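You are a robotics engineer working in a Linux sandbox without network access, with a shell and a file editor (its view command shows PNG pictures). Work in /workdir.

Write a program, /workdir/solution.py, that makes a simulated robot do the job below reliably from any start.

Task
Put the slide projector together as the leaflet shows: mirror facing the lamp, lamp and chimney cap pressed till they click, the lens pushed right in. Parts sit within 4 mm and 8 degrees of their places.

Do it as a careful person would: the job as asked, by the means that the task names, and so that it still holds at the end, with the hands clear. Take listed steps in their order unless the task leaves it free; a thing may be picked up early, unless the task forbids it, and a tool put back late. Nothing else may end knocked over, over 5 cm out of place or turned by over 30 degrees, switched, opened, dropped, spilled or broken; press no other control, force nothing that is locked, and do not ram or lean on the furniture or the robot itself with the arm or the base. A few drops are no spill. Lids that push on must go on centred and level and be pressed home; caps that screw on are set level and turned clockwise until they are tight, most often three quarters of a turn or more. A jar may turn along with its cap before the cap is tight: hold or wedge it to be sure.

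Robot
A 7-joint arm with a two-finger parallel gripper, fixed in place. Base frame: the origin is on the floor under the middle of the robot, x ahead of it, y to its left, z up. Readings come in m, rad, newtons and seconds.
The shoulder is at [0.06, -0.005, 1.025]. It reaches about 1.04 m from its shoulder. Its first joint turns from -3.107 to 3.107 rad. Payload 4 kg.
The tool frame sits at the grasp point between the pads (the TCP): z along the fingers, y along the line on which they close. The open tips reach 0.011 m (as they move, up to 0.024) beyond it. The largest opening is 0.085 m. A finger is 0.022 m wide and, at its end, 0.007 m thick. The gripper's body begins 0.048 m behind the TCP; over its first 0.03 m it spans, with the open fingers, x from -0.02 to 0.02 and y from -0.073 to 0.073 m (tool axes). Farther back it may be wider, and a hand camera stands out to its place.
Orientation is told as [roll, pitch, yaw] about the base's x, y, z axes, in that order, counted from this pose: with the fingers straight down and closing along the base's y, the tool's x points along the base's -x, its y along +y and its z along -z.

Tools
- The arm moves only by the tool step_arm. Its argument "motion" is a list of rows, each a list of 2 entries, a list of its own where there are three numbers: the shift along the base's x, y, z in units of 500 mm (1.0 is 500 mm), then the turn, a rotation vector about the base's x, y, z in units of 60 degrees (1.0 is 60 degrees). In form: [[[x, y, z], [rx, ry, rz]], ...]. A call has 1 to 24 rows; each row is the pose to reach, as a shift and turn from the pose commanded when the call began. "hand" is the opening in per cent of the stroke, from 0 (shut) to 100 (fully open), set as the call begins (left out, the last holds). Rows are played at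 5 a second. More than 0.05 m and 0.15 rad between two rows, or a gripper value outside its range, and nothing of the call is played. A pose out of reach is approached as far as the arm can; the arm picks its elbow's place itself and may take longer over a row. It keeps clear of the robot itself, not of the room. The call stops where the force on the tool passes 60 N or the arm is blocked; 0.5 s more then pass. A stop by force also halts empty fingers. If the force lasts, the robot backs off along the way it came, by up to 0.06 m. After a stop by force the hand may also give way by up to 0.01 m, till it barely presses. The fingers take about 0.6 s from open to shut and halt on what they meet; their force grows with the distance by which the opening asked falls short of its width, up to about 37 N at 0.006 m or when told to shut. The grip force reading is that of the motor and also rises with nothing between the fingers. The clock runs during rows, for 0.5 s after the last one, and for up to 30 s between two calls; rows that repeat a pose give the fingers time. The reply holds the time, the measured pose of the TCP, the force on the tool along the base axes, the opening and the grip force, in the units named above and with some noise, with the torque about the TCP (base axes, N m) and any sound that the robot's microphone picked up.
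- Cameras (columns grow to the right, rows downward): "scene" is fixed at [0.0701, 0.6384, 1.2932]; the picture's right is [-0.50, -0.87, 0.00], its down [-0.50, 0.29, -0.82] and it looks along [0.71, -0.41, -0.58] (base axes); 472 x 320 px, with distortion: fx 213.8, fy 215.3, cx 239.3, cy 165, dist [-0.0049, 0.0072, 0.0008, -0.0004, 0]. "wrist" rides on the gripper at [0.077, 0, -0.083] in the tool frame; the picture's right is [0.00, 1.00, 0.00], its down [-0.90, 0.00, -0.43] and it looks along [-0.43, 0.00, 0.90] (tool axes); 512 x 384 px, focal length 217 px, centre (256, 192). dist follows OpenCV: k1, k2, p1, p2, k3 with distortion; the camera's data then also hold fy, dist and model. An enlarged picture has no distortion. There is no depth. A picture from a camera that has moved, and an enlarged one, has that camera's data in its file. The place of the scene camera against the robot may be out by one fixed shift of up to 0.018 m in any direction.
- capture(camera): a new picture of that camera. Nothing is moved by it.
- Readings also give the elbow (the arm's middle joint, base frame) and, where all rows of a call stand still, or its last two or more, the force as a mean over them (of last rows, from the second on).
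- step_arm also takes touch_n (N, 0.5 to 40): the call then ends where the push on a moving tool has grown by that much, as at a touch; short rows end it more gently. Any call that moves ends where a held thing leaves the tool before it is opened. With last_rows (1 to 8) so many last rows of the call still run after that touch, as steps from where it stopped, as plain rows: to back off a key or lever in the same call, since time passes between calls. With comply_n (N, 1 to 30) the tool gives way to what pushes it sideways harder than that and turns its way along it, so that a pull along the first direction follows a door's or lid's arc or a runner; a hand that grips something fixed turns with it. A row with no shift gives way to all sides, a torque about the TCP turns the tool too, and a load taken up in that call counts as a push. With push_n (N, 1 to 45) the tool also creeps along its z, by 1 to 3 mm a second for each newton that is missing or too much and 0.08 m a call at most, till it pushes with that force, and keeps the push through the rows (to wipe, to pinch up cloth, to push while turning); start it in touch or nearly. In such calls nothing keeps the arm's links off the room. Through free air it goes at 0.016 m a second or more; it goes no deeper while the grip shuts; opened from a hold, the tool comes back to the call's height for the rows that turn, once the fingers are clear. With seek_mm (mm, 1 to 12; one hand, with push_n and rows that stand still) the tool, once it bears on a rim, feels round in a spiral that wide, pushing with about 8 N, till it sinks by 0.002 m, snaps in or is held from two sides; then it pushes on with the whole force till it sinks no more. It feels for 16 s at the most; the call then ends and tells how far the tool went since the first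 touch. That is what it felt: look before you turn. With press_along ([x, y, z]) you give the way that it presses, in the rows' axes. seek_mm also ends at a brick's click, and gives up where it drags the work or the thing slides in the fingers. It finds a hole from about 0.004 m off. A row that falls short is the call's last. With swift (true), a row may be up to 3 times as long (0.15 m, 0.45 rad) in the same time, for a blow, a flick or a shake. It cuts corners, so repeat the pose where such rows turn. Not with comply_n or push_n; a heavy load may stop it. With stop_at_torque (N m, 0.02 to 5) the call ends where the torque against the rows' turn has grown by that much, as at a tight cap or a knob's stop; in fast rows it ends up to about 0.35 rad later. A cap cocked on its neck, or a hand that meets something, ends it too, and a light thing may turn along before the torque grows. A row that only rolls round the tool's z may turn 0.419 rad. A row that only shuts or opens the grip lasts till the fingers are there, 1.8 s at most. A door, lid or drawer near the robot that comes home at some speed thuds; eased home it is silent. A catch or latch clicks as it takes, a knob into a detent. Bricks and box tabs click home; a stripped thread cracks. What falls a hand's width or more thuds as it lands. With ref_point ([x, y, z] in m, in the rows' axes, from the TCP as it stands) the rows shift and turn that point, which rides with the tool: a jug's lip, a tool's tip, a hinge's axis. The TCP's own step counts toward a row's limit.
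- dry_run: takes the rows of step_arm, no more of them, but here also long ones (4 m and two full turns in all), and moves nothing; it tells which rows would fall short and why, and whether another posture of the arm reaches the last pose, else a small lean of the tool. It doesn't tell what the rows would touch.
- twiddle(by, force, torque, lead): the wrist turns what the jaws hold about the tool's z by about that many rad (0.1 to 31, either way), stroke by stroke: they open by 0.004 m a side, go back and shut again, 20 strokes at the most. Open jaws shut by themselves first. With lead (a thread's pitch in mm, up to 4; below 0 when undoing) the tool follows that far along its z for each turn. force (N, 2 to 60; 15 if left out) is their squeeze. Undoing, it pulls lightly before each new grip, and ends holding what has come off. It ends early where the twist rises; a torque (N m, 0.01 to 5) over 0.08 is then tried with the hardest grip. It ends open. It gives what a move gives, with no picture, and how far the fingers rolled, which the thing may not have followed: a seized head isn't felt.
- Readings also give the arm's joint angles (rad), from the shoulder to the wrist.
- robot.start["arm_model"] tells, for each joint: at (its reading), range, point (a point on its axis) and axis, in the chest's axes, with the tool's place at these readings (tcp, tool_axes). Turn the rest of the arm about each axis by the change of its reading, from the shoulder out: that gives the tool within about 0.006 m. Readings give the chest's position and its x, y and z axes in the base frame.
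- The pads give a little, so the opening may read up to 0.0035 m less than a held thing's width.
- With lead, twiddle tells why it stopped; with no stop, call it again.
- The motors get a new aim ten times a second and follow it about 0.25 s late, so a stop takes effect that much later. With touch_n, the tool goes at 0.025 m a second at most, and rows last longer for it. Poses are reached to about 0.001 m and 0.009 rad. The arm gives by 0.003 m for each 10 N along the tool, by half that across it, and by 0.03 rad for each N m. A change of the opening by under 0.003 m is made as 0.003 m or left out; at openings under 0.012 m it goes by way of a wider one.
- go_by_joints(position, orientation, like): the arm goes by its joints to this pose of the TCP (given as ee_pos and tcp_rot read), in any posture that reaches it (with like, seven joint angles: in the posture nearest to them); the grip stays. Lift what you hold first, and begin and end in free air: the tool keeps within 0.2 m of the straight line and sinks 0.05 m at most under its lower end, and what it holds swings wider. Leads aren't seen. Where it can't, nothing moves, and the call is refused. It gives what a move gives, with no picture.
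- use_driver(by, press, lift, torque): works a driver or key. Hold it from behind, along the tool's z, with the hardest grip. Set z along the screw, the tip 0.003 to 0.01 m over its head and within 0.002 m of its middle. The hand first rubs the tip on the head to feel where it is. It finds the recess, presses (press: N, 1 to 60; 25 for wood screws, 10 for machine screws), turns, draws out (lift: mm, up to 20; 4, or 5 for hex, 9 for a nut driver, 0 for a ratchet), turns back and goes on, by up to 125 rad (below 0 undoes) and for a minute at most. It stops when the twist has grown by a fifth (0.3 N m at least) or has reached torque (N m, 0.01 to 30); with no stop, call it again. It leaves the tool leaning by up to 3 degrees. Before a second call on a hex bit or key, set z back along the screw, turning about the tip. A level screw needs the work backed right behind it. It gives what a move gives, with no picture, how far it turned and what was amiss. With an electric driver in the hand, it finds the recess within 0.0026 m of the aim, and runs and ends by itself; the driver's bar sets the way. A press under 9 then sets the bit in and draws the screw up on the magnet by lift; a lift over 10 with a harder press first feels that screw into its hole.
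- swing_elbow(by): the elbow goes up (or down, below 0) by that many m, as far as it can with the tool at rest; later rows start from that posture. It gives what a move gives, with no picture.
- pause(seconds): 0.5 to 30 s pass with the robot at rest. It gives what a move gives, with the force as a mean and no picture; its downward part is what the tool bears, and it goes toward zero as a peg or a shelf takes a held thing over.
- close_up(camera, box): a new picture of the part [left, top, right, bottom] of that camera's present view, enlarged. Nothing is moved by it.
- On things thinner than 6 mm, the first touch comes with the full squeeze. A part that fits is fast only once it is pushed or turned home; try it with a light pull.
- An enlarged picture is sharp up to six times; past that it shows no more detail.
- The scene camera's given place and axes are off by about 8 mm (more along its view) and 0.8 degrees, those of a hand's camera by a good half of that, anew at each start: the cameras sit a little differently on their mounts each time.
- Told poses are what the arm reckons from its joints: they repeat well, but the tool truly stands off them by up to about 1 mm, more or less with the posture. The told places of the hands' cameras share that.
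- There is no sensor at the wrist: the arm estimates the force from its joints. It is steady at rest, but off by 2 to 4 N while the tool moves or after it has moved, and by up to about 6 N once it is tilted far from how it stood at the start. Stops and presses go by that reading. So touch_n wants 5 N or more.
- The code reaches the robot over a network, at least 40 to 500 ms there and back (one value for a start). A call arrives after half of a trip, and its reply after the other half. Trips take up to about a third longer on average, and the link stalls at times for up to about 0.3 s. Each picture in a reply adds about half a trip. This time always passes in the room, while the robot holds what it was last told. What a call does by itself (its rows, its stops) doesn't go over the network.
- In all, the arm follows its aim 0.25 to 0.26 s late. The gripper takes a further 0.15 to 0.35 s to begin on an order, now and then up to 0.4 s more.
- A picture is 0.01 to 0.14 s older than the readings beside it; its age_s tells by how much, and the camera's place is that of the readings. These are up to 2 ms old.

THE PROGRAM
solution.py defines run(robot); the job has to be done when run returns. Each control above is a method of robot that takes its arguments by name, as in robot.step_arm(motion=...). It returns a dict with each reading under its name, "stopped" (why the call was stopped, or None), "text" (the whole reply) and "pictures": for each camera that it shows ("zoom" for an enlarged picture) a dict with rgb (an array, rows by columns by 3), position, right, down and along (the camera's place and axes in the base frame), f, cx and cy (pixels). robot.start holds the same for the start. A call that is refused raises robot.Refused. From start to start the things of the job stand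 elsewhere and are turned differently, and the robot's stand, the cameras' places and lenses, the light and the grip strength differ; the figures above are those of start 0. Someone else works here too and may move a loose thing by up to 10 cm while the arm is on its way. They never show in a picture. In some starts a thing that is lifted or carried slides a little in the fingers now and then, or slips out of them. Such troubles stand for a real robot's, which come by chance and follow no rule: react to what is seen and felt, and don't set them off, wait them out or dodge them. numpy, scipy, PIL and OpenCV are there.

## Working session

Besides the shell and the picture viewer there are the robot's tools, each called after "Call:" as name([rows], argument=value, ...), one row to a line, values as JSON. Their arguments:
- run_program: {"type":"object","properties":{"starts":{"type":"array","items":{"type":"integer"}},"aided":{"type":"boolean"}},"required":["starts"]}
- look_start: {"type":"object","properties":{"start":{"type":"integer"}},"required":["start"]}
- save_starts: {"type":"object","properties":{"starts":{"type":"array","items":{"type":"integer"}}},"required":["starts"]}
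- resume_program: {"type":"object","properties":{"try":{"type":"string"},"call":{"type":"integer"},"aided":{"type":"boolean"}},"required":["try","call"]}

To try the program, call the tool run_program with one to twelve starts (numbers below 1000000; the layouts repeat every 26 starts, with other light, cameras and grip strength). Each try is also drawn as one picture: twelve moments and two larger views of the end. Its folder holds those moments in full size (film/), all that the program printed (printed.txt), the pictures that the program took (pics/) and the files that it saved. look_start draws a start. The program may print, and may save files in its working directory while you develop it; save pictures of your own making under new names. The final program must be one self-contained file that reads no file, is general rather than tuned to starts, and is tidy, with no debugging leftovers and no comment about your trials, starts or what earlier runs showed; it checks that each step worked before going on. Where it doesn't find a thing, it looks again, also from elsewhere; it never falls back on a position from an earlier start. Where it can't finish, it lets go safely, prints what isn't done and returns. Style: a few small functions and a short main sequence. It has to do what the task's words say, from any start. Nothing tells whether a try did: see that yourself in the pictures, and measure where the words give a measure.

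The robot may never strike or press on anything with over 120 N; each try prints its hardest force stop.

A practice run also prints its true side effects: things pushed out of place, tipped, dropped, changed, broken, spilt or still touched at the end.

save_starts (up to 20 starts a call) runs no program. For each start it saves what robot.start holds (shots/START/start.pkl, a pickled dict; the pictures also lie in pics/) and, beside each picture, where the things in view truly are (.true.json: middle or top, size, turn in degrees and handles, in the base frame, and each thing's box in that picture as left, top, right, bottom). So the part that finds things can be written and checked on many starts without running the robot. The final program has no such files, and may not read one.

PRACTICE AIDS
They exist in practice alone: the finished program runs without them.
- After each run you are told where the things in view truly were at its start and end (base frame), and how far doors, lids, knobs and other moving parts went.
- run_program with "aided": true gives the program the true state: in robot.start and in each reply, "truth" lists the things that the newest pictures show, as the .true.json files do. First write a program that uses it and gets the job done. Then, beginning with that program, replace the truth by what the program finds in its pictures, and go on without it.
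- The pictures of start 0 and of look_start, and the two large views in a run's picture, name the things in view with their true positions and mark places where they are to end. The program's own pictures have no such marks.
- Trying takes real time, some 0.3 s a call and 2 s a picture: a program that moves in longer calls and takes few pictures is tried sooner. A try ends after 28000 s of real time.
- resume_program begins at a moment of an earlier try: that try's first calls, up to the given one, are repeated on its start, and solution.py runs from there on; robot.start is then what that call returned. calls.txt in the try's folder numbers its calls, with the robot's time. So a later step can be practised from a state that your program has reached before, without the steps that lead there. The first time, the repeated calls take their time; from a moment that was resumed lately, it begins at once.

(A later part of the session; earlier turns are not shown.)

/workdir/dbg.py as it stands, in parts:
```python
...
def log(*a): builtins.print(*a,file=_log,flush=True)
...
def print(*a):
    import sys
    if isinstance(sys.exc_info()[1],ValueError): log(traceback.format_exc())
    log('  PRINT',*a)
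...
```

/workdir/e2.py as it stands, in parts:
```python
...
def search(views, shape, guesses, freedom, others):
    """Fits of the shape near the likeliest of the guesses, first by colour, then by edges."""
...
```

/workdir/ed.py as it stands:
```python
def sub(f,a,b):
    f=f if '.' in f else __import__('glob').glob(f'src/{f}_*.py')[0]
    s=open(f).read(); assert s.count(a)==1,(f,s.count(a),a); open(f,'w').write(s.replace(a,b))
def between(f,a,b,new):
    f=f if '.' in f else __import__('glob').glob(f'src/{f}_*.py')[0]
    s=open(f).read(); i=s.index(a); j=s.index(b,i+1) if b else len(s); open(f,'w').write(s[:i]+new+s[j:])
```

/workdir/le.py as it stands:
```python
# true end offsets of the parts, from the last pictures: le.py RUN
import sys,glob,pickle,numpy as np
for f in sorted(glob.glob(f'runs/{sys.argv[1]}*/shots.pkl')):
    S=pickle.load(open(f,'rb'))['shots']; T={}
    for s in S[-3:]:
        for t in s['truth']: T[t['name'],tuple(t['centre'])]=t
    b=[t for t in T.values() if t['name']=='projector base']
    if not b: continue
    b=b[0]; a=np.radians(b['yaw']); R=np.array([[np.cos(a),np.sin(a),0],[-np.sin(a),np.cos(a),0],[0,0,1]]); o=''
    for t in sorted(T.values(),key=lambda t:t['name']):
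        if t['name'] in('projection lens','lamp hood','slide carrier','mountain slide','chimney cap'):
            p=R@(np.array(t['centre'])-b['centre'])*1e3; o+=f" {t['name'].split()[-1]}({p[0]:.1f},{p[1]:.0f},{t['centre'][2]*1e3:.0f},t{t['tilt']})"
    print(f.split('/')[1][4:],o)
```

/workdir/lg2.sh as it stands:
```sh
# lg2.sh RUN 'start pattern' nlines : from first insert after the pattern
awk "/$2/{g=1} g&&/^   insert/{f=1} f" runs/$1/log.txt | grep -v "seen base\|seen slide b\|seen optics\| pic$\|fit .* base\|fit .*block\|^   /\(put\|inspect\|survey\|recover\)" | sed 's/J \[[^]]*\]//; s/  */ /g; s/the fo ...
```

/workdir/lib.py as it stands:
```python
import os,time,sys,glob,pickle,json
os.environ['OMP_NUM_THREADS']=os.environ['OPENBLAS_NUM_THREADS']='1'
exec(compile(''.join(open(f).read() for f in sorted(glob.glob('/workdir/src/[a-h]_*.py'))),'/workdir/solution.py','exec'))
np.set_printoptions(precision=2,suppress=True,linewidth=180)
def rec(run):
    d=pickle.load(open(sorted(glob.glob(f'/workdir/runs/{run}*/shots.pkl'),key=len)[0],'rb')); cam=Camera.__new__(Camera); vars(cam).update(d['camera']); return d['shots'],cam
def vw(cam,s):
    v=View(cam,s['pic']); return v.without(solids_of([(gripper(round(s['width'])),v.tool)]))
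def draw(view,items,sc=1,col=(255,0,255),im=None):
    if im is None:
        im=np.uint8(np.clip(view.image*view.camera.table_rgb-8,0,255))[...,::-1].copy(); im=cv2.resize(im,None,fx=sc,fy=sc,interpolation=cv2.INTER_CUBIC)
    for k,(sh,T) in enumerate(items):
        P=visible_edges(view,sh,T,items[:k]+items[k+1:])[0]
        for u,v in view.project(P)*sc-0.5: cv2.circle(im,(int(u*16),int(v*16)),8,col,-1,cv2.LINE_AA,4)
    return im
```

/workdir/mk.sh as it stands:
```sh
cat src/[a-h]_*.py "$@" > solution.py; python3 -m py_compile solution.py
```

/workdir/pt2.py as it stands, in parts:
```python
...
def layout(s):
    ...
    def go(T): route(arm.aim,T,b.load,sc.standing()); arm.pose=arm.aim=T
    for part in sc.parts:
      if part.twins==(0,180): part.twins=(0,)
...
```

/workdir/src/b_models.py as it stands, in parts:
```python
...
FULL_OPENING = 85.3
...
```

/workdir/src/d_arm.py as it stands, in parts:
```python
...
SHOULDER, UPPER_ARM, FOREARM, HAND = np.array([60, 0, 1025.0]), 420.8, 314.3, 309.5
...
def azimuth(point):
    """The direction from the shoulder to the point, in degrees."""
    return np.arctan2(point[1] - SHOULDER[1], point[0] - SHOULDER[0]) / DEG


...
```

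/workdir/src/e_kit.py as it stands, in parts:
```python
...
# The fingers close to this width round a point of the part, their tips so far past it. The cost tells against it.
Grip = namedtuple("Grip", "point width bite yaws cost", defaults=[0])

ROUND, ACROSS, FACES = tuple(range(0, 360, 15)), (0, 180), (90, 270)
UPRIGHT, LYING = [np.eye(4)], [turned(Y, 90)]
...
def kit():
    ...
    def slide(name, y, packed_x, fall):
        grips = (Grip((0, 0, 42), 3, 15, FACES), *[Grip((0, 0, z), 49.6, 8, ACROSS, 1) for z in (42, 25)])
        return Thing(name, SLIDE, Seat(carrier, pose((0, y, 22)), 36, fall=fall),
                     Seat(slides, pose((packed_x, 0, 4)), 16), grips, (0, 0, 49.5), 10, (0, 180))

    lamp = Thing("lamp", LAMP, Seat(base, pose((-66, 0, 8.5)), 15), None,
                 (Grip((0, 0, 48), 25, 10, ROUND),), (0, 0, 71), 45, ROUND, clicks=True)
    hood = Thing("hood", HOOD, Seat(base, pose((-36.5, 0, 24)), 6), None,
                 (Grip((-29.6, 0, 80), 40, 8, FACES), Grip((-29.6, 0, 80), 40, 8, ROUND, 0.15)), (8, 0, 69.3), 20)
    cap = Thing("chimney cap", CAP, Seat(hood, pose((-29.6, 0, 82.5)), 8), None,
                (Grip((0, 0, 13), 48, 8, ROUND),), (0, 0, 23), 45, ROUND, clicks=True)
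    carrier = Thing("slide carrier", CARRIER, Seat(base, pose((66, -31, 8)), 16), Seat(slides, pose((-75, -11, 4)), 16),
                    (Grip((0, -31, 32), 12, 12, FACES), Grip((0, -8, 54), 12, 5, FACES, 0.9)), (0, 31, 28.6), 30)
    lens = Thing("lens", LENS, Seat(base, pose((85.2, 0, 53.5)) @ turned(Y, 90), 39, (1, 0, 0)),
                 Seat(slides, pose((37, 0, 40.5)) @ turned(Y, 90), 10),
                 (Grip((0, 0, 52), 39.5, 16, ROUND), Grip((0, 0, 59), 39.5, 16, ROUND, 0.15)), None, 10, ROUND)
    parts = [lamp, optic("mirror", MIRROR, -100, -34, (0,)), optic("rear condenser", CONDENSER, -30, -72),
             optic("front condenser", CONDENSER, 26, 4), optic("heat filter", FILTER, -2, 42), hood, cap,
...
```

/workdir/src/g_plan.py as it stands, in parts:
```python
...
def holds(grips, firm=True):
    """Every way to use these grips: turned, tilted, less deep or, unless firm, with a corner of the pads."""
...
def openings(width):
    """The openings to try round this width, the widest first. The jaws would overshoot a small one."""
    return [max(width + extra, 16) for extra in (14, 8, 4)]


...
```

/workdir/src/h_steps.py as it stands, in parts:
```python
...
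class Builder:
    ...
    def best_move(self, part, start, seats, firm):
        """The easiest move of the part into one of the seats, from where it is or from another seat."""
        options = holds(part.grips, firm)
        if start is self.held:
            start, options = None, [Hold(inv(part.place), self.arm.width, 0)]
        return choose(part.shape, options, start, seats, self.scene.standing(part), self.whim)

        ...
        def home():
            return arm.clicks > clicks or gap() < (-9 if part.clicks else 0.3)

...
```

```bash
cd /workdir && python3 cm.py 039 && python3 le.py 039 && cat runs/039_start84/printed.txt | head
```

```text
## start100 lamp: PLAN> lamp.24(2,0°) lamp.25(2,0°) lamp.19(0,0°) lamp.19(0,0°)  lamp.17(0,1°) lamp.17(0,1°) lamp.22(0,0°) lamp.22(0,0°) lamp.19(0,0°) lamp.19(0,0°) 12* heat filt: 12 hood: PLAN> hood.58(5,3°)<slid[2.3,-0.6,3.6]err[-0.8,0.5,0.3]> hood.59(5,3°)<slid[1.7,-0.2,3.3]err[-0.2,0.0,0.6]>  12 chim cap: 12* slid carr: PLAN- |draw_ 1 firs slid: firs.26(1,0°) seco slid:  seco.79(6,0°) lens: PLAN- |draw_  END 1185s
## start101 lamp: lamp.24(2,0°) lamp.24(2,0°) lamp.20(0,0°) lamp.20(0,0°) lamp.24(1,1°) lamp.24(1,0°)<slid[-1.8,1.1,1.2]err[-1.0,-0.7,3.8]><slid[-1.6,0.7,0.8]err[0.2,-0.4,2.7]> 1123*[1.8,-13.9,1.6] heat filt: 112[2.0,0.6,3.8] f:hood-.06 hood: hood.04(1,0°) !!the hood is not where it was!! chim cap: 123* chim.76(4,0°) firs slid:  firs.59(6,3°) seco slid:  seco.81(6,1°) lens:  END 953s
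## start76 lamp: lamp.22(2,0°) lamp.22(2,0°) lamp.17(0,0°) lamp.17(0,0°) lamp.17(0,0°) lamp.17(0,0°) hood.65(4,0°) 12* heat filt: 112[1.4,-0.5,3.0] chim cap: 123* firs slid: 1 lens:  END 878s
## start77 lamp: lamp.21(0,1°) lamp.21(0,1°) lamp.21(1,0°) lamp.23(2,0°) lamp.23(2,0°) 123* mirr: chim.64(4,0°) heat filt: 112 chim cap: 123* slid carr: 1 lens:  END 879s
## start78 lamp: lamp.22(1,1°) lamp.21(0,1°) lamp.24(0,0°) lamp.24(0,0°) lamp.24(0,0°) lamp.24(0,0°)<slid[-3.0,-1.3,1.5]err[3.3,1.2,-1.3]><slid[-3.1,-0.9,1.8]err[3.2,0.9,-1.0]> 12*[0.5,-5.3,0.7] heat filt: 1123 chim cap: chim.03(0,0°) !!the chimney cap is not where it was!! chim cap: 12* slid carr: 1 lens:  END 980s
## start79 lamp: lamp.17(0,0°) lamp.17(0,0°) 12*[1.0,-2.0,0.2] heat filt: 12 hood: PLAN> chim cap: 12* slid carr: 1 seco slid: 1S1 seco.52(2,4°) lens:<slid[3.0,-0.2,0.5]err[-2.8,-0.2,-0.3]>  END 951s
## start80 lamp: lamp.14(0,0°) lamp.14(0,0°) 12* rear cond: rear.60(4,0°)<slid[-0.8,0.8,3.4]err[-0.1,-0.8,0.5]> rear.44(4,0°)<slid[-0.9,0.1,7.9]err[-0.2,-0.2,-3.8]> 123 rear.59(4,3°)[1.9,-0.3,3.7] fron cond: fron.63(7,0°)<slid[-1.2,0.1,6.6]err[0.3,-0.3,0.3]> fron.59(7,0°)<slid[-1.4,0.8,6.3]err[0.4,-0.9,0.9]> heat filt: heat.69(12,0°)<slid[-0.4,0.2,12.8]err[-0.2,-0.3,-0.5]> heat.66(13,0°)<slid[-1.1,-0.1,12.3]err[0.3,0.0,0.6]> 1123 heat.65(6,3°)[1.8,0.2,3.4] f:hood+.19 hood: !!row 4: the held thing left the tool!! hood: hood.48(5,4°) chim cap: chim.79(4,0°)<slid[-4.2,-0.7,3.8]err[0.9,0.6,0.3]> chim.85(4,0°)<slid[-3.8,0.1,3.6]err[0.6,-0.1,0.3]> 12* slid carr: 1 seco slid: 1 lens: [1.9,1.8,0.9] END 1024s
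## start81 lamp: lamp.14(0,1°) lamp.14(0,1°) 12* fron cond: 1 heat filt: 1 chim cap: 1S12* slid carr: 1[0.9,1.6,0.9] lens:  END 874s
## start82 lamp: lamp.21(0,0°) lamp.21(0,0°) lamp.18(0,0°) lamp.18(0,0°) 12* heat filt: 1 hood: 12 chim cap: 123* slid carr: 1 firs slid:  firs.28(0,0°) lens:  END 900s
## start83 lamp: lamp.25(3,0°) lamp.25(3,0°) lamp.16(0,0°) lamp.16(0,0°)*thud !!row 6: the held thing left the tool!! lamp: PLAN- lamp.22(1,0°) lamp.24(2,0°) lamp.24(2,0°) lamp.24(2,0°) lamp.22(0,0°) lamp.22(0,0°) 12* heat filt: 12 f:hood-.00 chim cap: 12* firs slid: [0.9,1.6,0.4] seco slid: seco.29(1,0°) lens:  END 1039s
## start84 lamp: lamp.17(0,0°) lamp.16(0,0°) 12*[0.4,-1.8,0.4] fron cond: fron.64(7,0°)<slid[0.5,-0.9,5.4]err[-0.5,0.6,1.7]> fron.55(7,0°)<slid[0.8,-0.5,6.1]err[-0.5,0.1,0.8]> heat filt: heat.56(7,1°)<slid[-0.2,-1.0,5.5]err[0.5,0.7,1.1]> heat.52(6,0°)<slid[-0.4,-0.9,6.2]err[0.7,0.6,0.2]> 1 hood: hood.25(0,0°)<slid[36.8,-1.0,42.4]err[-36.5,0.8,-42.2]> !!row 5: the held thing left the tool!! f:hood+.14 hood: PLAN- PLAN- !!the hood cannot be brought home from where it!! hood: PLAN> hood.24(1,4°) hood.59(19,1°) !!the hood lies the other way round!! hood: PLAN- PLAN- !!the hood cannot be brought home from where it!! f:optibloc+.19 hood: PLAN- PLAN- !!the hood cannot be brought home from where it!! hood: PLAN- PLAN- !!the hood cannot be brought home from where it!! !!it failed too often!! END 1384s
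## start85 lamp: PLAN> lamp.18(0,0°) lamp.18(0,0°) lamp.13(0,0°) lamp.15(1,0°) lamp.19(2,1°) lamp.20(2,0°)  lamp.20(1,1°) lamp.22(1,1°) lamp.22(0,0°) lamp.22(0,0°) 12*[0.7,-4.3,0.4] mirr: 123 mirr.79(7,0°) fron cond: chim.71(4,1°) heat filt: 12 hood: 12 chim cap: 123* firs slid: 1S lens:*thud !!row 7: the held thing left the tool!! lens: lens.25(0,0°) lens.25(0,0°) lens.24(0,0°) lens.24(0,0°) lens.14(1,0°) lens.14(1,0°) lens.43(6,0°) lens.68(6,6°)<slid[1.0,1.4,3.8]err[0.9,-1.6,-0.8]> lens.55(6,4°)<slid[0.1,1.0,3.8]err[1.1,-1.2,0.2]>  END 1036s
start100  cap(-65.7,-0,858,t0) hood(-36.1,-1,809,t0) slide(65.7,0,794,t0) slide(65.7,-62,794,t0) lens(113.8,-1,793,t2) carrier(65.6,-32,777,t0)
start101  cap(-66.4,-1,858,t0) hood(-37.0,-0,809,t0) slide(66.1,2,794,t0) slide(66.7,-62,794,t0) lens(114.2,0,793,t1) carrier(66.4,-30,777,t0)
start76  cap(-66.2,0,858,t0) hood(-37.1,-0,809,t0) slide(65.7,-1,794,t0) slide(65.7,-63,794,t0) lens(114.0,-1,793,t0) carrier(65.5,-32,777,t0)
start77  cap(-65.9,0,858,t0) hood(-36.5,0,809,t0) slide(65.7,-1,794,t0) slide(66.2,-62,794,t0) lens(113.8,0,793,t3) carrier(65.6,-31,777,t0)
start78  cap(-65.8,-1,858,t0) hood(-35.4,-1,809,t0) slide(66.4,-1,794,t0) slide(66.3,-62,794,t0) lens(114.5,0,793,t1) carrier(66.8,-31,777,t0)
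start79  cap(-66.8,-1,858,t0) hood(-36.8,-1,809,t0) slide(64.8,-1,794,t0) slide(64.6,-63,794,t0) lens(113.7,0,793,t1) carrier(65.1,-31,777,t0)
start80  cap(-65.7,-0,858,t0) hood(-35.8,-0,809,t0) slide(66.2,-1,794,t0) slide(65.5,-62,794,t0) lens(113.6,0,793,t1) carrier(66.1,-31,777,t0)
start81  cap(-66.8,-0,858,t0) hood(-37.3,-1,809,t0) slide(65.9,-1,794,t0) slide(65.6,-63,794,t0) lens(114.4,-0,793,t2) carrier(65.7,-31,777,t0)
start82  cap(-66.7,-0,858,t0) hood(-36.7,-0,809,t0) slide(65.5,-1,794,t0) slide(65.2,-63,794,t0) lens(113.9,-1,793,t2) carrier(66.0,-32,777,t0)
start83  cap(-67.1,-0,858,t0) hood(-37.5,1,809,t0) slide(65.9,-0,794,t0) slide(66.3,-61,794,t0) lens(113.8,0,793,t2) carrier(65.6,-31,777,t0)
start84  cap(-248.2,154,751,t0) hood(-78.3,-87,799,t72) slide(-173.3,268,769,t1) slide(-207.3,285,769,t1) lens(-257.8,312,781,t0) carrier(-128.2,256,773,t0)
start85  cap(-66.0,1,858,t0) hood(-37.0,1,809,t0) slide(66.0,1,794,t0) slide(65.9,-62,794,t0) lens(114.0,0,793,t11) carrier(65.5,-31,777,t0)
```

View /workdir/runs/039_start84/film.png

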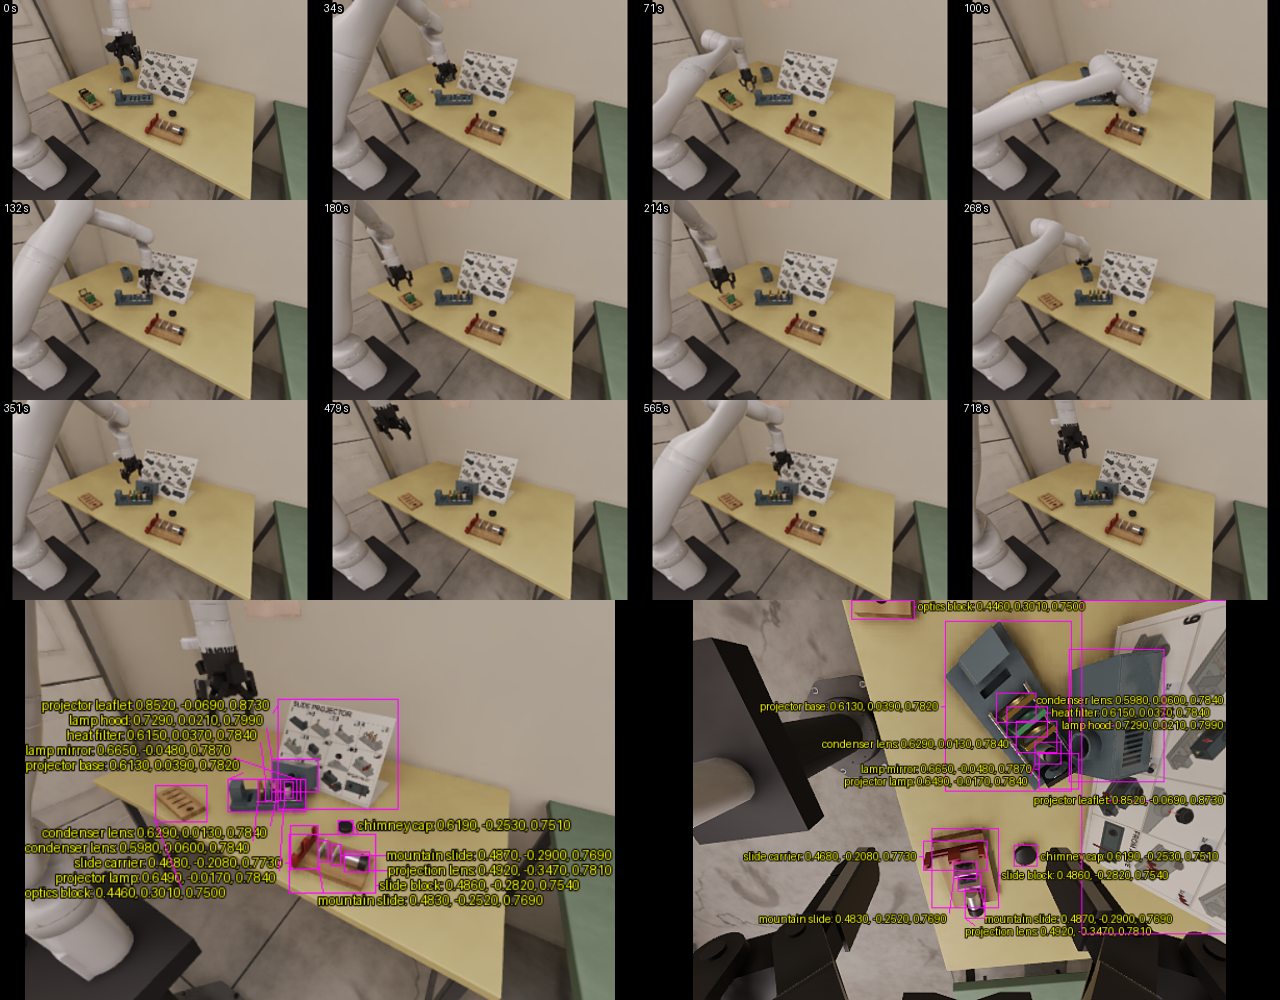

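```bash
cd /workdir && awk '/== hood/{g=1} g' runs/039_start84/log.txt | sed 's/J \[[^]]*\]//; s/  */ /g; s/the force on the tool changed.*//' | cut -c1-190 | head -42; cat sv.py; cat sl.py
```

```text
== hood (455s real)
 plan hood True (40, 0.35, array([-0.7, 0. , -0.7]), 'base', np.float64(1.66)) 0.4s
 pick
 #119 263.7s 14 [860.1 346. 870.7] [ 3. 49. -125.] F [-0.5 -0.9 1.8] w 64.1 
 #120 266.1s swing_elbow by=0.2 [861.1 346.4 871.1] [ 3. 49. -125.] F [0.1 0.4 1.4] w 64.1 out of reach, approached as far as the arm can: row 1
 #121 pic
 fit 0.48 [-0.4 -0.6 -0. -0. 0. -0. ] 217 hood
 seen hood err [ 0.4 -0.9 -0.1] yaw -0.0 tilt 0.2/0 0.3s
 fit 0.50 [-0. -0. -0. -0. 0. -0.] 217 hood
 seen hood err [ 0.3 -0.9 -0.1] yaw -0.1 tilt 0.2/0 0.3s
 #122 268.3s 2 hand=63.3 [861.2 346.1 870.9] [ 3. 49. -125.] F [-0.1 0.5 1.4] w 54.0 
 #123 269.4s 2 touch_n=14 [859.7 345.9 863.1] [ 0. 45. -126.] F [ 0.1 -0.3 0.2] w 54.0 
 #124 pic
 fit 0.41 [ 0. -0.1 -0. -0. 0. 0. ] 157 hood
 seen hood err [ 0.3 -1. -0.1] yaw -0.0 tilt 0.2/0 0.2s
 #125 271.8s 3 touch_n=10 [859.5 345.1 833.1] [ 0. 45. -126.] F [-0.2 -0.2 1.7] w 54.0 
 #126 273.9s 2 hand=0.0 [859.7 345.2 833.6] [ 0. 45. -126.] F [-0.7 0.1 3.3] w 42.1 
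 #127 275.6s 5 [859.9 344.9 857.6] [ -0. 45. -126.] F [0. 0.2 0.1] w 42.1 
 /pick 
 put
 #128 280.6s 18 [483.3 140.4 986.5] [ -0. 0. -158.] F [ 1.6 1.5 -0.7] w 42.1 
 #129 284.8s 18 [713.3 64.7 935.8] [ -0. 45. 123.] F [ 1.4 1.3 -0.7] w 42.1 
 #130 287.0s swing_elbow by=0.2 [713.2 64.2 935.6] [ 0. 45. 123.] F [ 1. 0.9 -0.9] w 42.1 out of reach, approached as far as the arm can: row 1
 #131 pic
 fit 0.38 [ 0. -0. -0. 0. -0. 0.] 370 base
 seen base err [ 0.3 -1. 0.4] yaw -0.1 tilt 0.1/0 0.4s
 fit 0.58 [ 0.7 0.3 -0. 0. 0. -0. ] 383 slide block
 seen slide block 0.3s
 fit 0.58 [-0.1 0.7 -0. 0. 0. -0. ] 84 chimney cap
 seen chimney cap err [0.5 0. 0.4] yaw -8.8 tilt 0.2/0 0.1s
 fit 0.38 [ 0. 0. -0. 0. -0. -0.] 370 base
 seen base err [ 0.3 -1. 0.4] yaw -0.1 tilt 0.1/0 0.4s
 fit 0.25 [ 0.3 -0.3 0.2 -0.1 -0.1 0.3] 142 hood
 hold hood slid [36.8 -1. 42.4] err [-36.5 0.8 -42.2] 4.1] yaw 2.5 tilt 0.2/74
 #132 290.4s 5 [641.3 -6.7 936.4] [ 0. 45. 123.] F [1.3 0.6 0.3] w 31.7 stopped in row 5: the held thing left the tool; the commanded pose is now the measured one
 !! TROUBLE the arm stopped: stopped in row 5: the held thing left the tool; the commanded pose is now the measured one
 PRINT Trouble: the arm stopped: stopped in row 5: the held thing left the tool; the commanded pose is now the measured one
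 recover
 #133 291.4s 2 hand=0.0 [641.4 -6.6 936.4] [ 0. 45. 123.] F [1.3 0.9 0.3] w 0.0 
 #134 292.4s 2 [641.4 -6.6 936.4] [ 0. 45. 123.] F [1.1 0.7 0.5] w 0.0 
 #135 294.4s 7 [ 510.3 -5.2 1076.4] [ 0. 0. 123.] F [0.7 0.8 2. ] w 0.0 
 survey
# show shots: python3 sv.py RUN call call ...   (draws the believed things over the pictures)
from lib import *
shots,cam=rec(sys.argv[1]); sc=Scene(); S={t.name:t.shape for t in sc.things}; ims=[]
for c in sys.argv[2:]:
    raw=c.endswith('r'); s=[s for s in shots if s['call']==int(c.rstrip('r'))][0]; cam.mount=s.get('mount',cam.mount); v=vw(cam,s)
    items=[] if raw else [(S[n],T) for n,(T,h) in s.get('things',{}).items()]
    im=draw(v,[]); im=np.uint8(255*(im/255.)**0.7); im=draw(v,items,im=im)
    if not raw and s.get('fits') and s['fits'][-1][3]<0.4 and s['fits'][-1][0] in S: draw(v,[(S[s['fits'][-1][0]],s['fits'][-1][2])],col=(255,255,0),im=im)
    cv2.putText(im,c,(5,20),0,0.6,(0,0,255),2); ims.append(cv2.resize(im,(512,384)))
while len(ims)%min(3,len(ims)): ims.append(0*ims[0])
n=min(3,len(ims)); cv2.imwrite('m1.png',np.vstack([np.hstack(ims[i:i+n]) for i in range(0,len(ims),n)]))
import sys,glob,re,numpy as np,collections
for d in sorted(sum([glob.glob(f'runs/{r}_start*') for r in sys.argv[1:]],[])):
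    o='';plan=None;fresh=False
    for l in open(d+'/log.txt'):
        m=re.match(r'   plan (.*?) (True|False) \(([\d.]+), ([\d.]+)',l)
        if m: plan=(m[1],m[3],m[4])
        if l.startswith('   pick'): fresh=2
        m=re.match(r'    hold (.*?) slid \[([^]]*)\]',l)
        if m and fresh:
            fresh-=1; v=np.array(m[2].split(),float)
            if fresh==0 and np.linalg.norm(v)>3: o+=f' {plan[0][:9]}(c{float(plan[2]):.2f}){v.round().astype(int)}'
        if 'left the tool' in l and '#' in l: o+=f' DROP:{plan[0][:9]}(c{float(plan[2]):.2f})'
    if o: print(d[5:],o)
```

```bash
cd /workdir && python3 sv.py 039_start84 124 131 131r && python3 sl.py 029 030 031 032 033 036 039 | grep -i hood; grep -h "plan hood True (" runs/03[1236]*/log.txt runs/039*/log.txt | awk '{print $5}' | cut -c1-5 | sort | uniq -c
```

```text
     23 0.0,
     10 0.120
      5 0.15,
      1 0.2,
     18 0.27,
     16 0.35,
      1 0.429Traceback (most recent call last):
  File "/workdir/sl.py", line 4, in <module>
    for l in open(d+'/log.txt'):
             ~~~~^^^^^^^^^^^^^^
FileNotFoundError: [Errno 2] No such file or directory: 'runs/029_start21/log.txt'
```

View /workdir/m1.png

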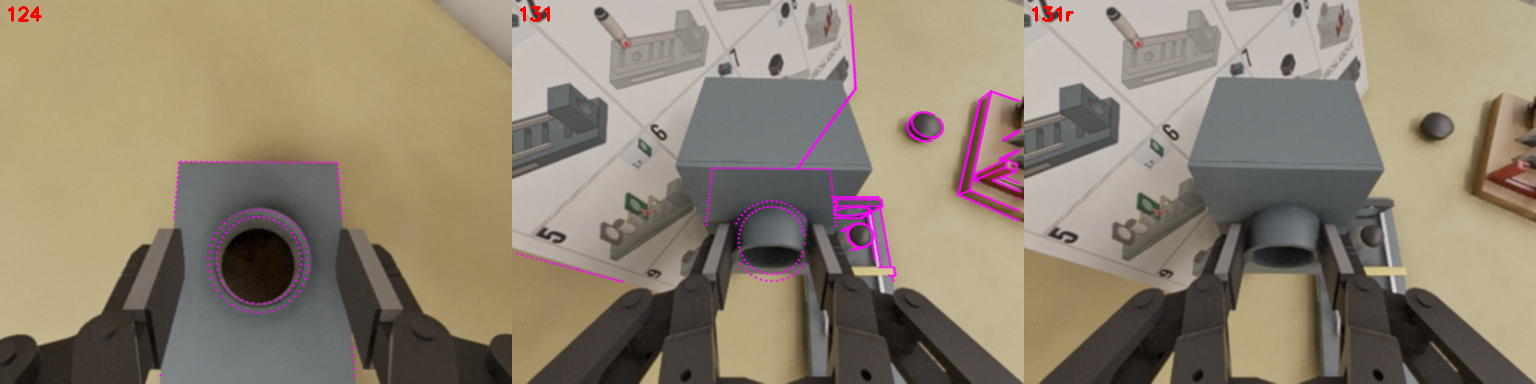

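```bash
cd /workdir && python3 sl.py 031 032 033 036 039 | cut -c1-260; grep -h -B1 -A0 "^   /put" runs/03[69]*/log.txt | head -0; cat > sq3.py <<'E'
import glob,re,numpy as np
def vec(l,k): return np.array([float(x) for x in re.findall(r'\[([^]]*)\]',l)[k].split()])
o=[]
for f in sorted(glob.glob('runs/03[369]*/log.txt')):
    L=[l.strip() for l in open(f)]; part=''
    for i,l in enumerate(L):
        if l.startswith('=='): part=l[3:].split('(')[0].strip()
        if l.startswith('/insert') and part=='hood' and 'hand=' in L[i+1]:
            o.append(f"{np.linalg.norm((vec(L[i+2],0)-vec(L[i+1],0))[:2]):.1f}")
print(*o)
E
python3 sq3.py; grep -h "seen hood err" runs/03[369]*/log.txt | python3 -c "
import sys,re,numpy as np
v=np.array([[float(x) for x in re.search(r'\[([^]]*)\]',l)[1].split()]+[float(re.search(r'yaw (\S+)',l)[1])] for l in sys.stdin]); r=np.hypot(v[:,0],v[:,1]); print(len(r),np.percentile(r,[50,90,97]),np.percentile(abs(v[:,3]),[50,90,97]))"
```

```text
031_start1  rear cond(c0.00)[1 1 6] front con(c0.00)[0 0 5]
031_start10  rear cond(c0.00)[-4  1 12]
031_start11  hood(c0.27)[-2  0  4]
031_start15  mirror(c0.00)[ 1  0 14] rear cond(c0.00)[ 1  0 23]
031_start18  mirror(c0.00)[0 0 6] hood(c0.35)[-4 -1  2] hood(c0.00)[0 0 6]
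031_start20  mirror(c0.00)[ 0 -2  6] rear cond(c0.00)[ 0 -2  3]
031_start22  mirror(c0.00)[-1 -1  7]
031_start6  mirror(c0.00)[-1  0  3] DROP:front con(c0.00) chimney c(c0.00)[13 -1  0] chimney c(c0.00)[  5   0 -11] second sl(c0.00)[0 0 3]
031_start7  lamp(c0.25)[-2 -1  4]
031_start8  mirror(c0.00)[-1  0  5] front con(c0.00)[-1  0  6] slide car(c0.00)[2 0 3]
032_start28  mirror(c0.00)[-1  0  4] front con(c0.00)[-2  0  8] heat filt(c0.00)[-2  0  4] slide car(c0.00)[-2  0 15] second sl(c0.00)[-3  2  6] lens(c0.55)[-3  0 -1]
032_start30  lens(c0.24)[-2  1 16]
032_start35  lamp(c0.25)[-3  0  3]
032_start47  heat filt(c0.00)[-1  1  9]
032_start49  lamp(c0.25)[-2  1  3] mirror(c0.00)[-4  0  3] DROP:rear cond(c0.00) front con(c0.00)[-2  1  2] second sl(c0.00)[-2  0  5]
033_start53  heat filt(c0.00)[0 0 7] DROP:first sli(c0.53) first sli(c0.53)[-1 -1  6] DROP:first sli(c0.53)
033_start62  lamp(c0.25)[-2  1  2]
033_start63  mirror(c0.00)[0 1 4] hood(c0.27)[-3  1  3]
033_start69  DROP:first sli(c0.53) first sli(c0.53)[0 1 7]
033_start74  lamp(c0.00)[-3  0  1]
036_start54  mirror(c0.00)[0 0 4]
036_start64  mirror(c0.00)[ 1 -1  3] heat filt(c0.00)[ 1 -1  4] second sl(c0.00)[0 0 5]
036_start65  DROP:front con(c0.00) DROP:front con(c0.00) front con(c0.00)[0 0 6]
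036_start67  DROP:lamp(c0.15) lamp(c0.25)[-3  0  3] second sl(c0.00)[-2 -1  5]
039_start100  hood(c0.27)[2 0 3]
039_start78  lamp(c0.25)[-3 -1  2]
039_start79  hood(c0.35)[2 1 2] hood(c0.00)[ 3  1 -1]
039_start80  rear cond(c0.00)[-1  0  8] front con(c0.00)[-1  1  6] heat filt(c0.00)[-1  0 12] DROP:hood(c0.12) chimney c(c0.28)[-4  0  4]
039_start83  DROP:lamp(c0.25)
039_start84  front con(c0.00)[1 0 6] heat filt(c0.00)[ 0 -1  6] DROP:hood(c0.35)
039_start85  heat filt(c0.00)[ 3 -1  0] DROP:lens(c0.24) lens(c0.40)[0 1 4]
0.9 0.4 0.5 0.8 0.0 0.1 0.3 0.6 0.4 0.5 0.6 0.6 0.5 0.6 0.5 0.9 0.6 0.8 0.6 0.8 1.0 0.7 0.5 0.4 0.5 0.6 0.9 0.4 0.3 0.8 0.4 0.5 0.9 0.5 0.8 0.4 0.3 0.8 0.8 0.1
588 [0.80622577 1.57001496 2.07747526] [0.2 0.5 0.6]
```

```bash
cd /workdir && cat > e19.py <<'E'
from ed import *
sub('e','''                 (Grip((-29.6, 0, 80), 40, 8, FACES), Grip((-29.6, 0, 80), 40, 8, ROUND, 0.15)), (8, 0, 69.3), 20)
''','''                 (Grip((0, 0, 58), 79.7, 14, ACROSS), Grip((-29.6, 0, 80), 40, 8, FACES, 0.5),
                  Grip((-29.6, 0, 80), 40, 8, ROUND, 1.5)), (8, 0, 69.3), 20)
''')
sub('g','''    return [max(width + extra, 16) for extra in (14, 8, 4)]''','''    return [np.clip(width + extra, 16, FULL_OPENING) for extra in (14, 8, 4)]''')
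E
python3 e19.py; sed "s/    for part in sc.parts:/    for part in sc.parts[:6]:\n      if part.name!='hood': part.holder,part.place=part.home.holder,part.home.place; continue/" pt.py > pt2.py; (python3 pt2.py 0 1 2 3 4 5 6 7 8 9 10 11 12 > pa.txt & python3 pt2.py 13 14 15 16 17 18 19 20 21 22 23 24 25 > pb.txt; wait) && cat pa.txt pb.txt | tr '\n' ';'
```

```text
 0 30/30c62 1; 1 45/45c170>0/0 3; 2 30/30c62 0; 3 15/15c50 0; 4 0/0      0; 5 15/15c50 0; 6 45/45c170 1; 7 15/15    1; 8 45/45c170 1; 9 45/45c170 0;10 30/30c162 1;11 45/45c70 0;12 15/15    0;13 30/30    1;14 30/30c162 1;15 0/0      0;16 30/30    1;17 30/30c162 0;18 45/45c178>!no room0/0!no room 2;19 NONE     61;20 0/0      0;21 15/15c50 0;22 30/30>0/0 3;23 30/30c162 0;24 15/15    0;25 15/15c50 1;
```

```bash
cd /workdir && sed -i "s/continue$/continue\n      part.grips=part.grips[:2]/" pt2.py; (python3 pt2.py 1 6 8 9 10 > pa.txt & python3 pt2.py 14 17 18 23 > pb.txt; wait) && cat pa.txt pb.txt | tr '\n' ';'; echo; python3 - <<'E'
from pt import *
for s in (1,6,8,9,10,14,17,18,19,23):
    sc=layout(s); h=sc.parts[5]; g=h.home.pose
    f=lambda T:(round(norm((T[:3,3]-SHOULDER)[:2])),round((np.degrees(np.arctan2(T[1,0],T[0,0]))-azimuth(T[:3,3])+180)%360-180))
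    print(s,f(h.pose),f(g))
E
grep -h "plan hood" runs/031_start19/log.txt runs/032_start45/log.txt runs/036_start71/log.txt runs/031_start18/log.txt runs/036_start70/log.txt
```

```text
 1 NONE     0; 6 NONE     6; 8 30/30c21>0/0 3; 9 45/45c105>0/0 2;10 45/45c121>0/0 7;14 45/45c70 1;17 45/45c105 2;18 NONE     0;23 30/30c62>15/15 3;
1 (899, -134) (588, 13)
6 (857, -149) (573, 122)
8 (818, 27) (668, -108)
9 (907, 179) (668, -174)
10 (885, -37) (521, -130)
14 (859, -109) (505, -53)
17 (883, 33) (578, -21)
18 (965, -44) (589, 122)
19 (879, 151) (604, -70)
23 (812, 106) (768, 159)
   plan hood True (40, 0.35, array([-0.7,  0. , -0.7]), 'base', np.float64(2.56)) 0.3s
   plan hood True (40, 0.35, array([-0.7,  0. , -0.7]), 'base', np.float64(2.53)) 0.4s
   plan hood True (40, 0.35, array([ 0.5,  0.5, -0.7]), 'table', np.float64(2.05)) 1.8s
   plan hood True (40, 0.0, array([ 0.,  0., -1.]), 'base', np.float64(0.0)) 0.1s
   plan hood True (40, 0.35, array([ 0.5,  0.5, -0.7]), 'table', np.float64(2.1)) 1.5s
   plan hood True (40, 0.0, array([ 0.,  0., -1.]), 'base', np.float64(0.0)) 0.0sgrep: runs/031_start19/log.txt: No such file or directory
```

```bash
cd /workdir && cat > e20.py <<'E'
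from ed import *
sub('h','''        options = holds(part.grips, firm)
        if start is self.held:''','''        options = [hold for hold in holds(part.grips, firm) if hold.cost < WEAK or not (firm and seats[0].depth)]
        if start is self.held:''')
sub('e','''Grip = namedtuple("Grip", "point width bite yaws cost", defaults=[0])
''','''Grip = namedtuple("Grip", "point width bite yaws cost", defaults=[0])
WEAK = 2  # the cost of a grip that is good for little more than setting the part down nearer
''')
sub('e','ROUND, 1.5)), (8, 0, 69.3), 20)','ROUND, WEAK)), (8, 0, 69.3), 20)')
E
python3 e20.py; sed -i "/part.grips=part.grips/d" pt2.py; (python3 pt2.py 0 1 2 3 4 5 6 7 8 9 10 11 12 > pa.txt & python3 pt2.py 13 14 15 16 17 18 20 21 22 23 24 25 > pb.txt; wait) && cat pa.txt pb.txt | tr '\n' ';'; python3 cm.py 036_start71 hood;  grep "plan hood" runs/036_start71/log.txt runs/032_start45/log.txt; grep -A12 "== hood" runs/036_start71/log.txt | cut -c1-150
```

```text
 0 30/30c62 1; 1 45/45c220>0/0 3; 2 30/30c62 0; 3 15/15c50 0; 4 0/0      0; 5 15/15c50 0; 6 45/45c220>0/0 5; 7 15/15    1; 8 30/30c21>0/0 3; 9 45/45c220>0/0 2;10 30/30c212>0/0 4;11 45/45c70 0;12 15/15    0;13 30/30    1;14 45/45c70 1;15 0/0      0;16 30/30    1;17 30/30c212>0/0 3;18 45/45c228>!no room0/0!no room 2;20 0/0      1;21 15/15c50 0;22 30/30>0/0 3;23 30/30c62>15/15 4;24 15/15    1;25 15/15c50 1;## start71 hood: 12
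runs/036_start71/log.txt:   plan hood True (40, 0.35, array([-0.7,  0. , -0.7]), 'base', np.float64(2.53)) 0.4s
runs/032_start45/log.txt:   plan hood True (40, 0.35, array([-0.7,  0. , -0.7]), 'base', np.float64(2.56)) 0.3s
== hood  (433s real)
   plan hood True (40, 0.35, array([-0.7,  0. , -0.7]), 'base', np.float64(2.53)) 0.4s
   pick
  #124 265.5s 20 [898.3 308.1 870.2] [ -3.  50. 170.] F [-0.8  1.  -0.7] w 63.6 J [ 0.8  1.3  0.9  0.7 -0.5  0.6 -0.6]
  #125 268.1s swing_elbow by=0.2 [898.1 307.  870.8] [ -3.  50. 170.] F [-1.2  1.8  0.1] w 63.6 J [ 0.6  1.2  0.4  0.7  0.3  0.5 -0.9] out of reach, a
  #126 pic
      fit 0.44 [ 0.6  1.  -0.  -0.   0.   0. ] 215 hood
    seen hood err [-0.5  0.7 -0.3] yaw -0.2 tilt 0.1/0 0.2s
      fit 0.43 [ 0.  0. -0.  0.  0.  0.] 216 hood
    seen hood err [-0.4  0.7 -0.3] yaw -0.2 tilt 0.1/0 0.2s
  #127 270.2s 2 hand=63.3 [898.  307.1 870.5] [ -3.  50. 170.] F [-1.2  1.7  0.3] w 53.7 J [ 0.6  1.2  0.4  0.7  0.3  0.5 -0.9]
  #128 271.3s 2 touch_n=14 [898.6 308.  862.6] [ -0.  45. 172.] F [-1.2  0.2  1.5] w 53.7 J [ 0.6  1.3  0.3  0.5  0.2  0.7 -0.8]
  #129 pic
```

```bash
cd /workdir && sh mk.sh dbg.py
```

```text
(no output)
```

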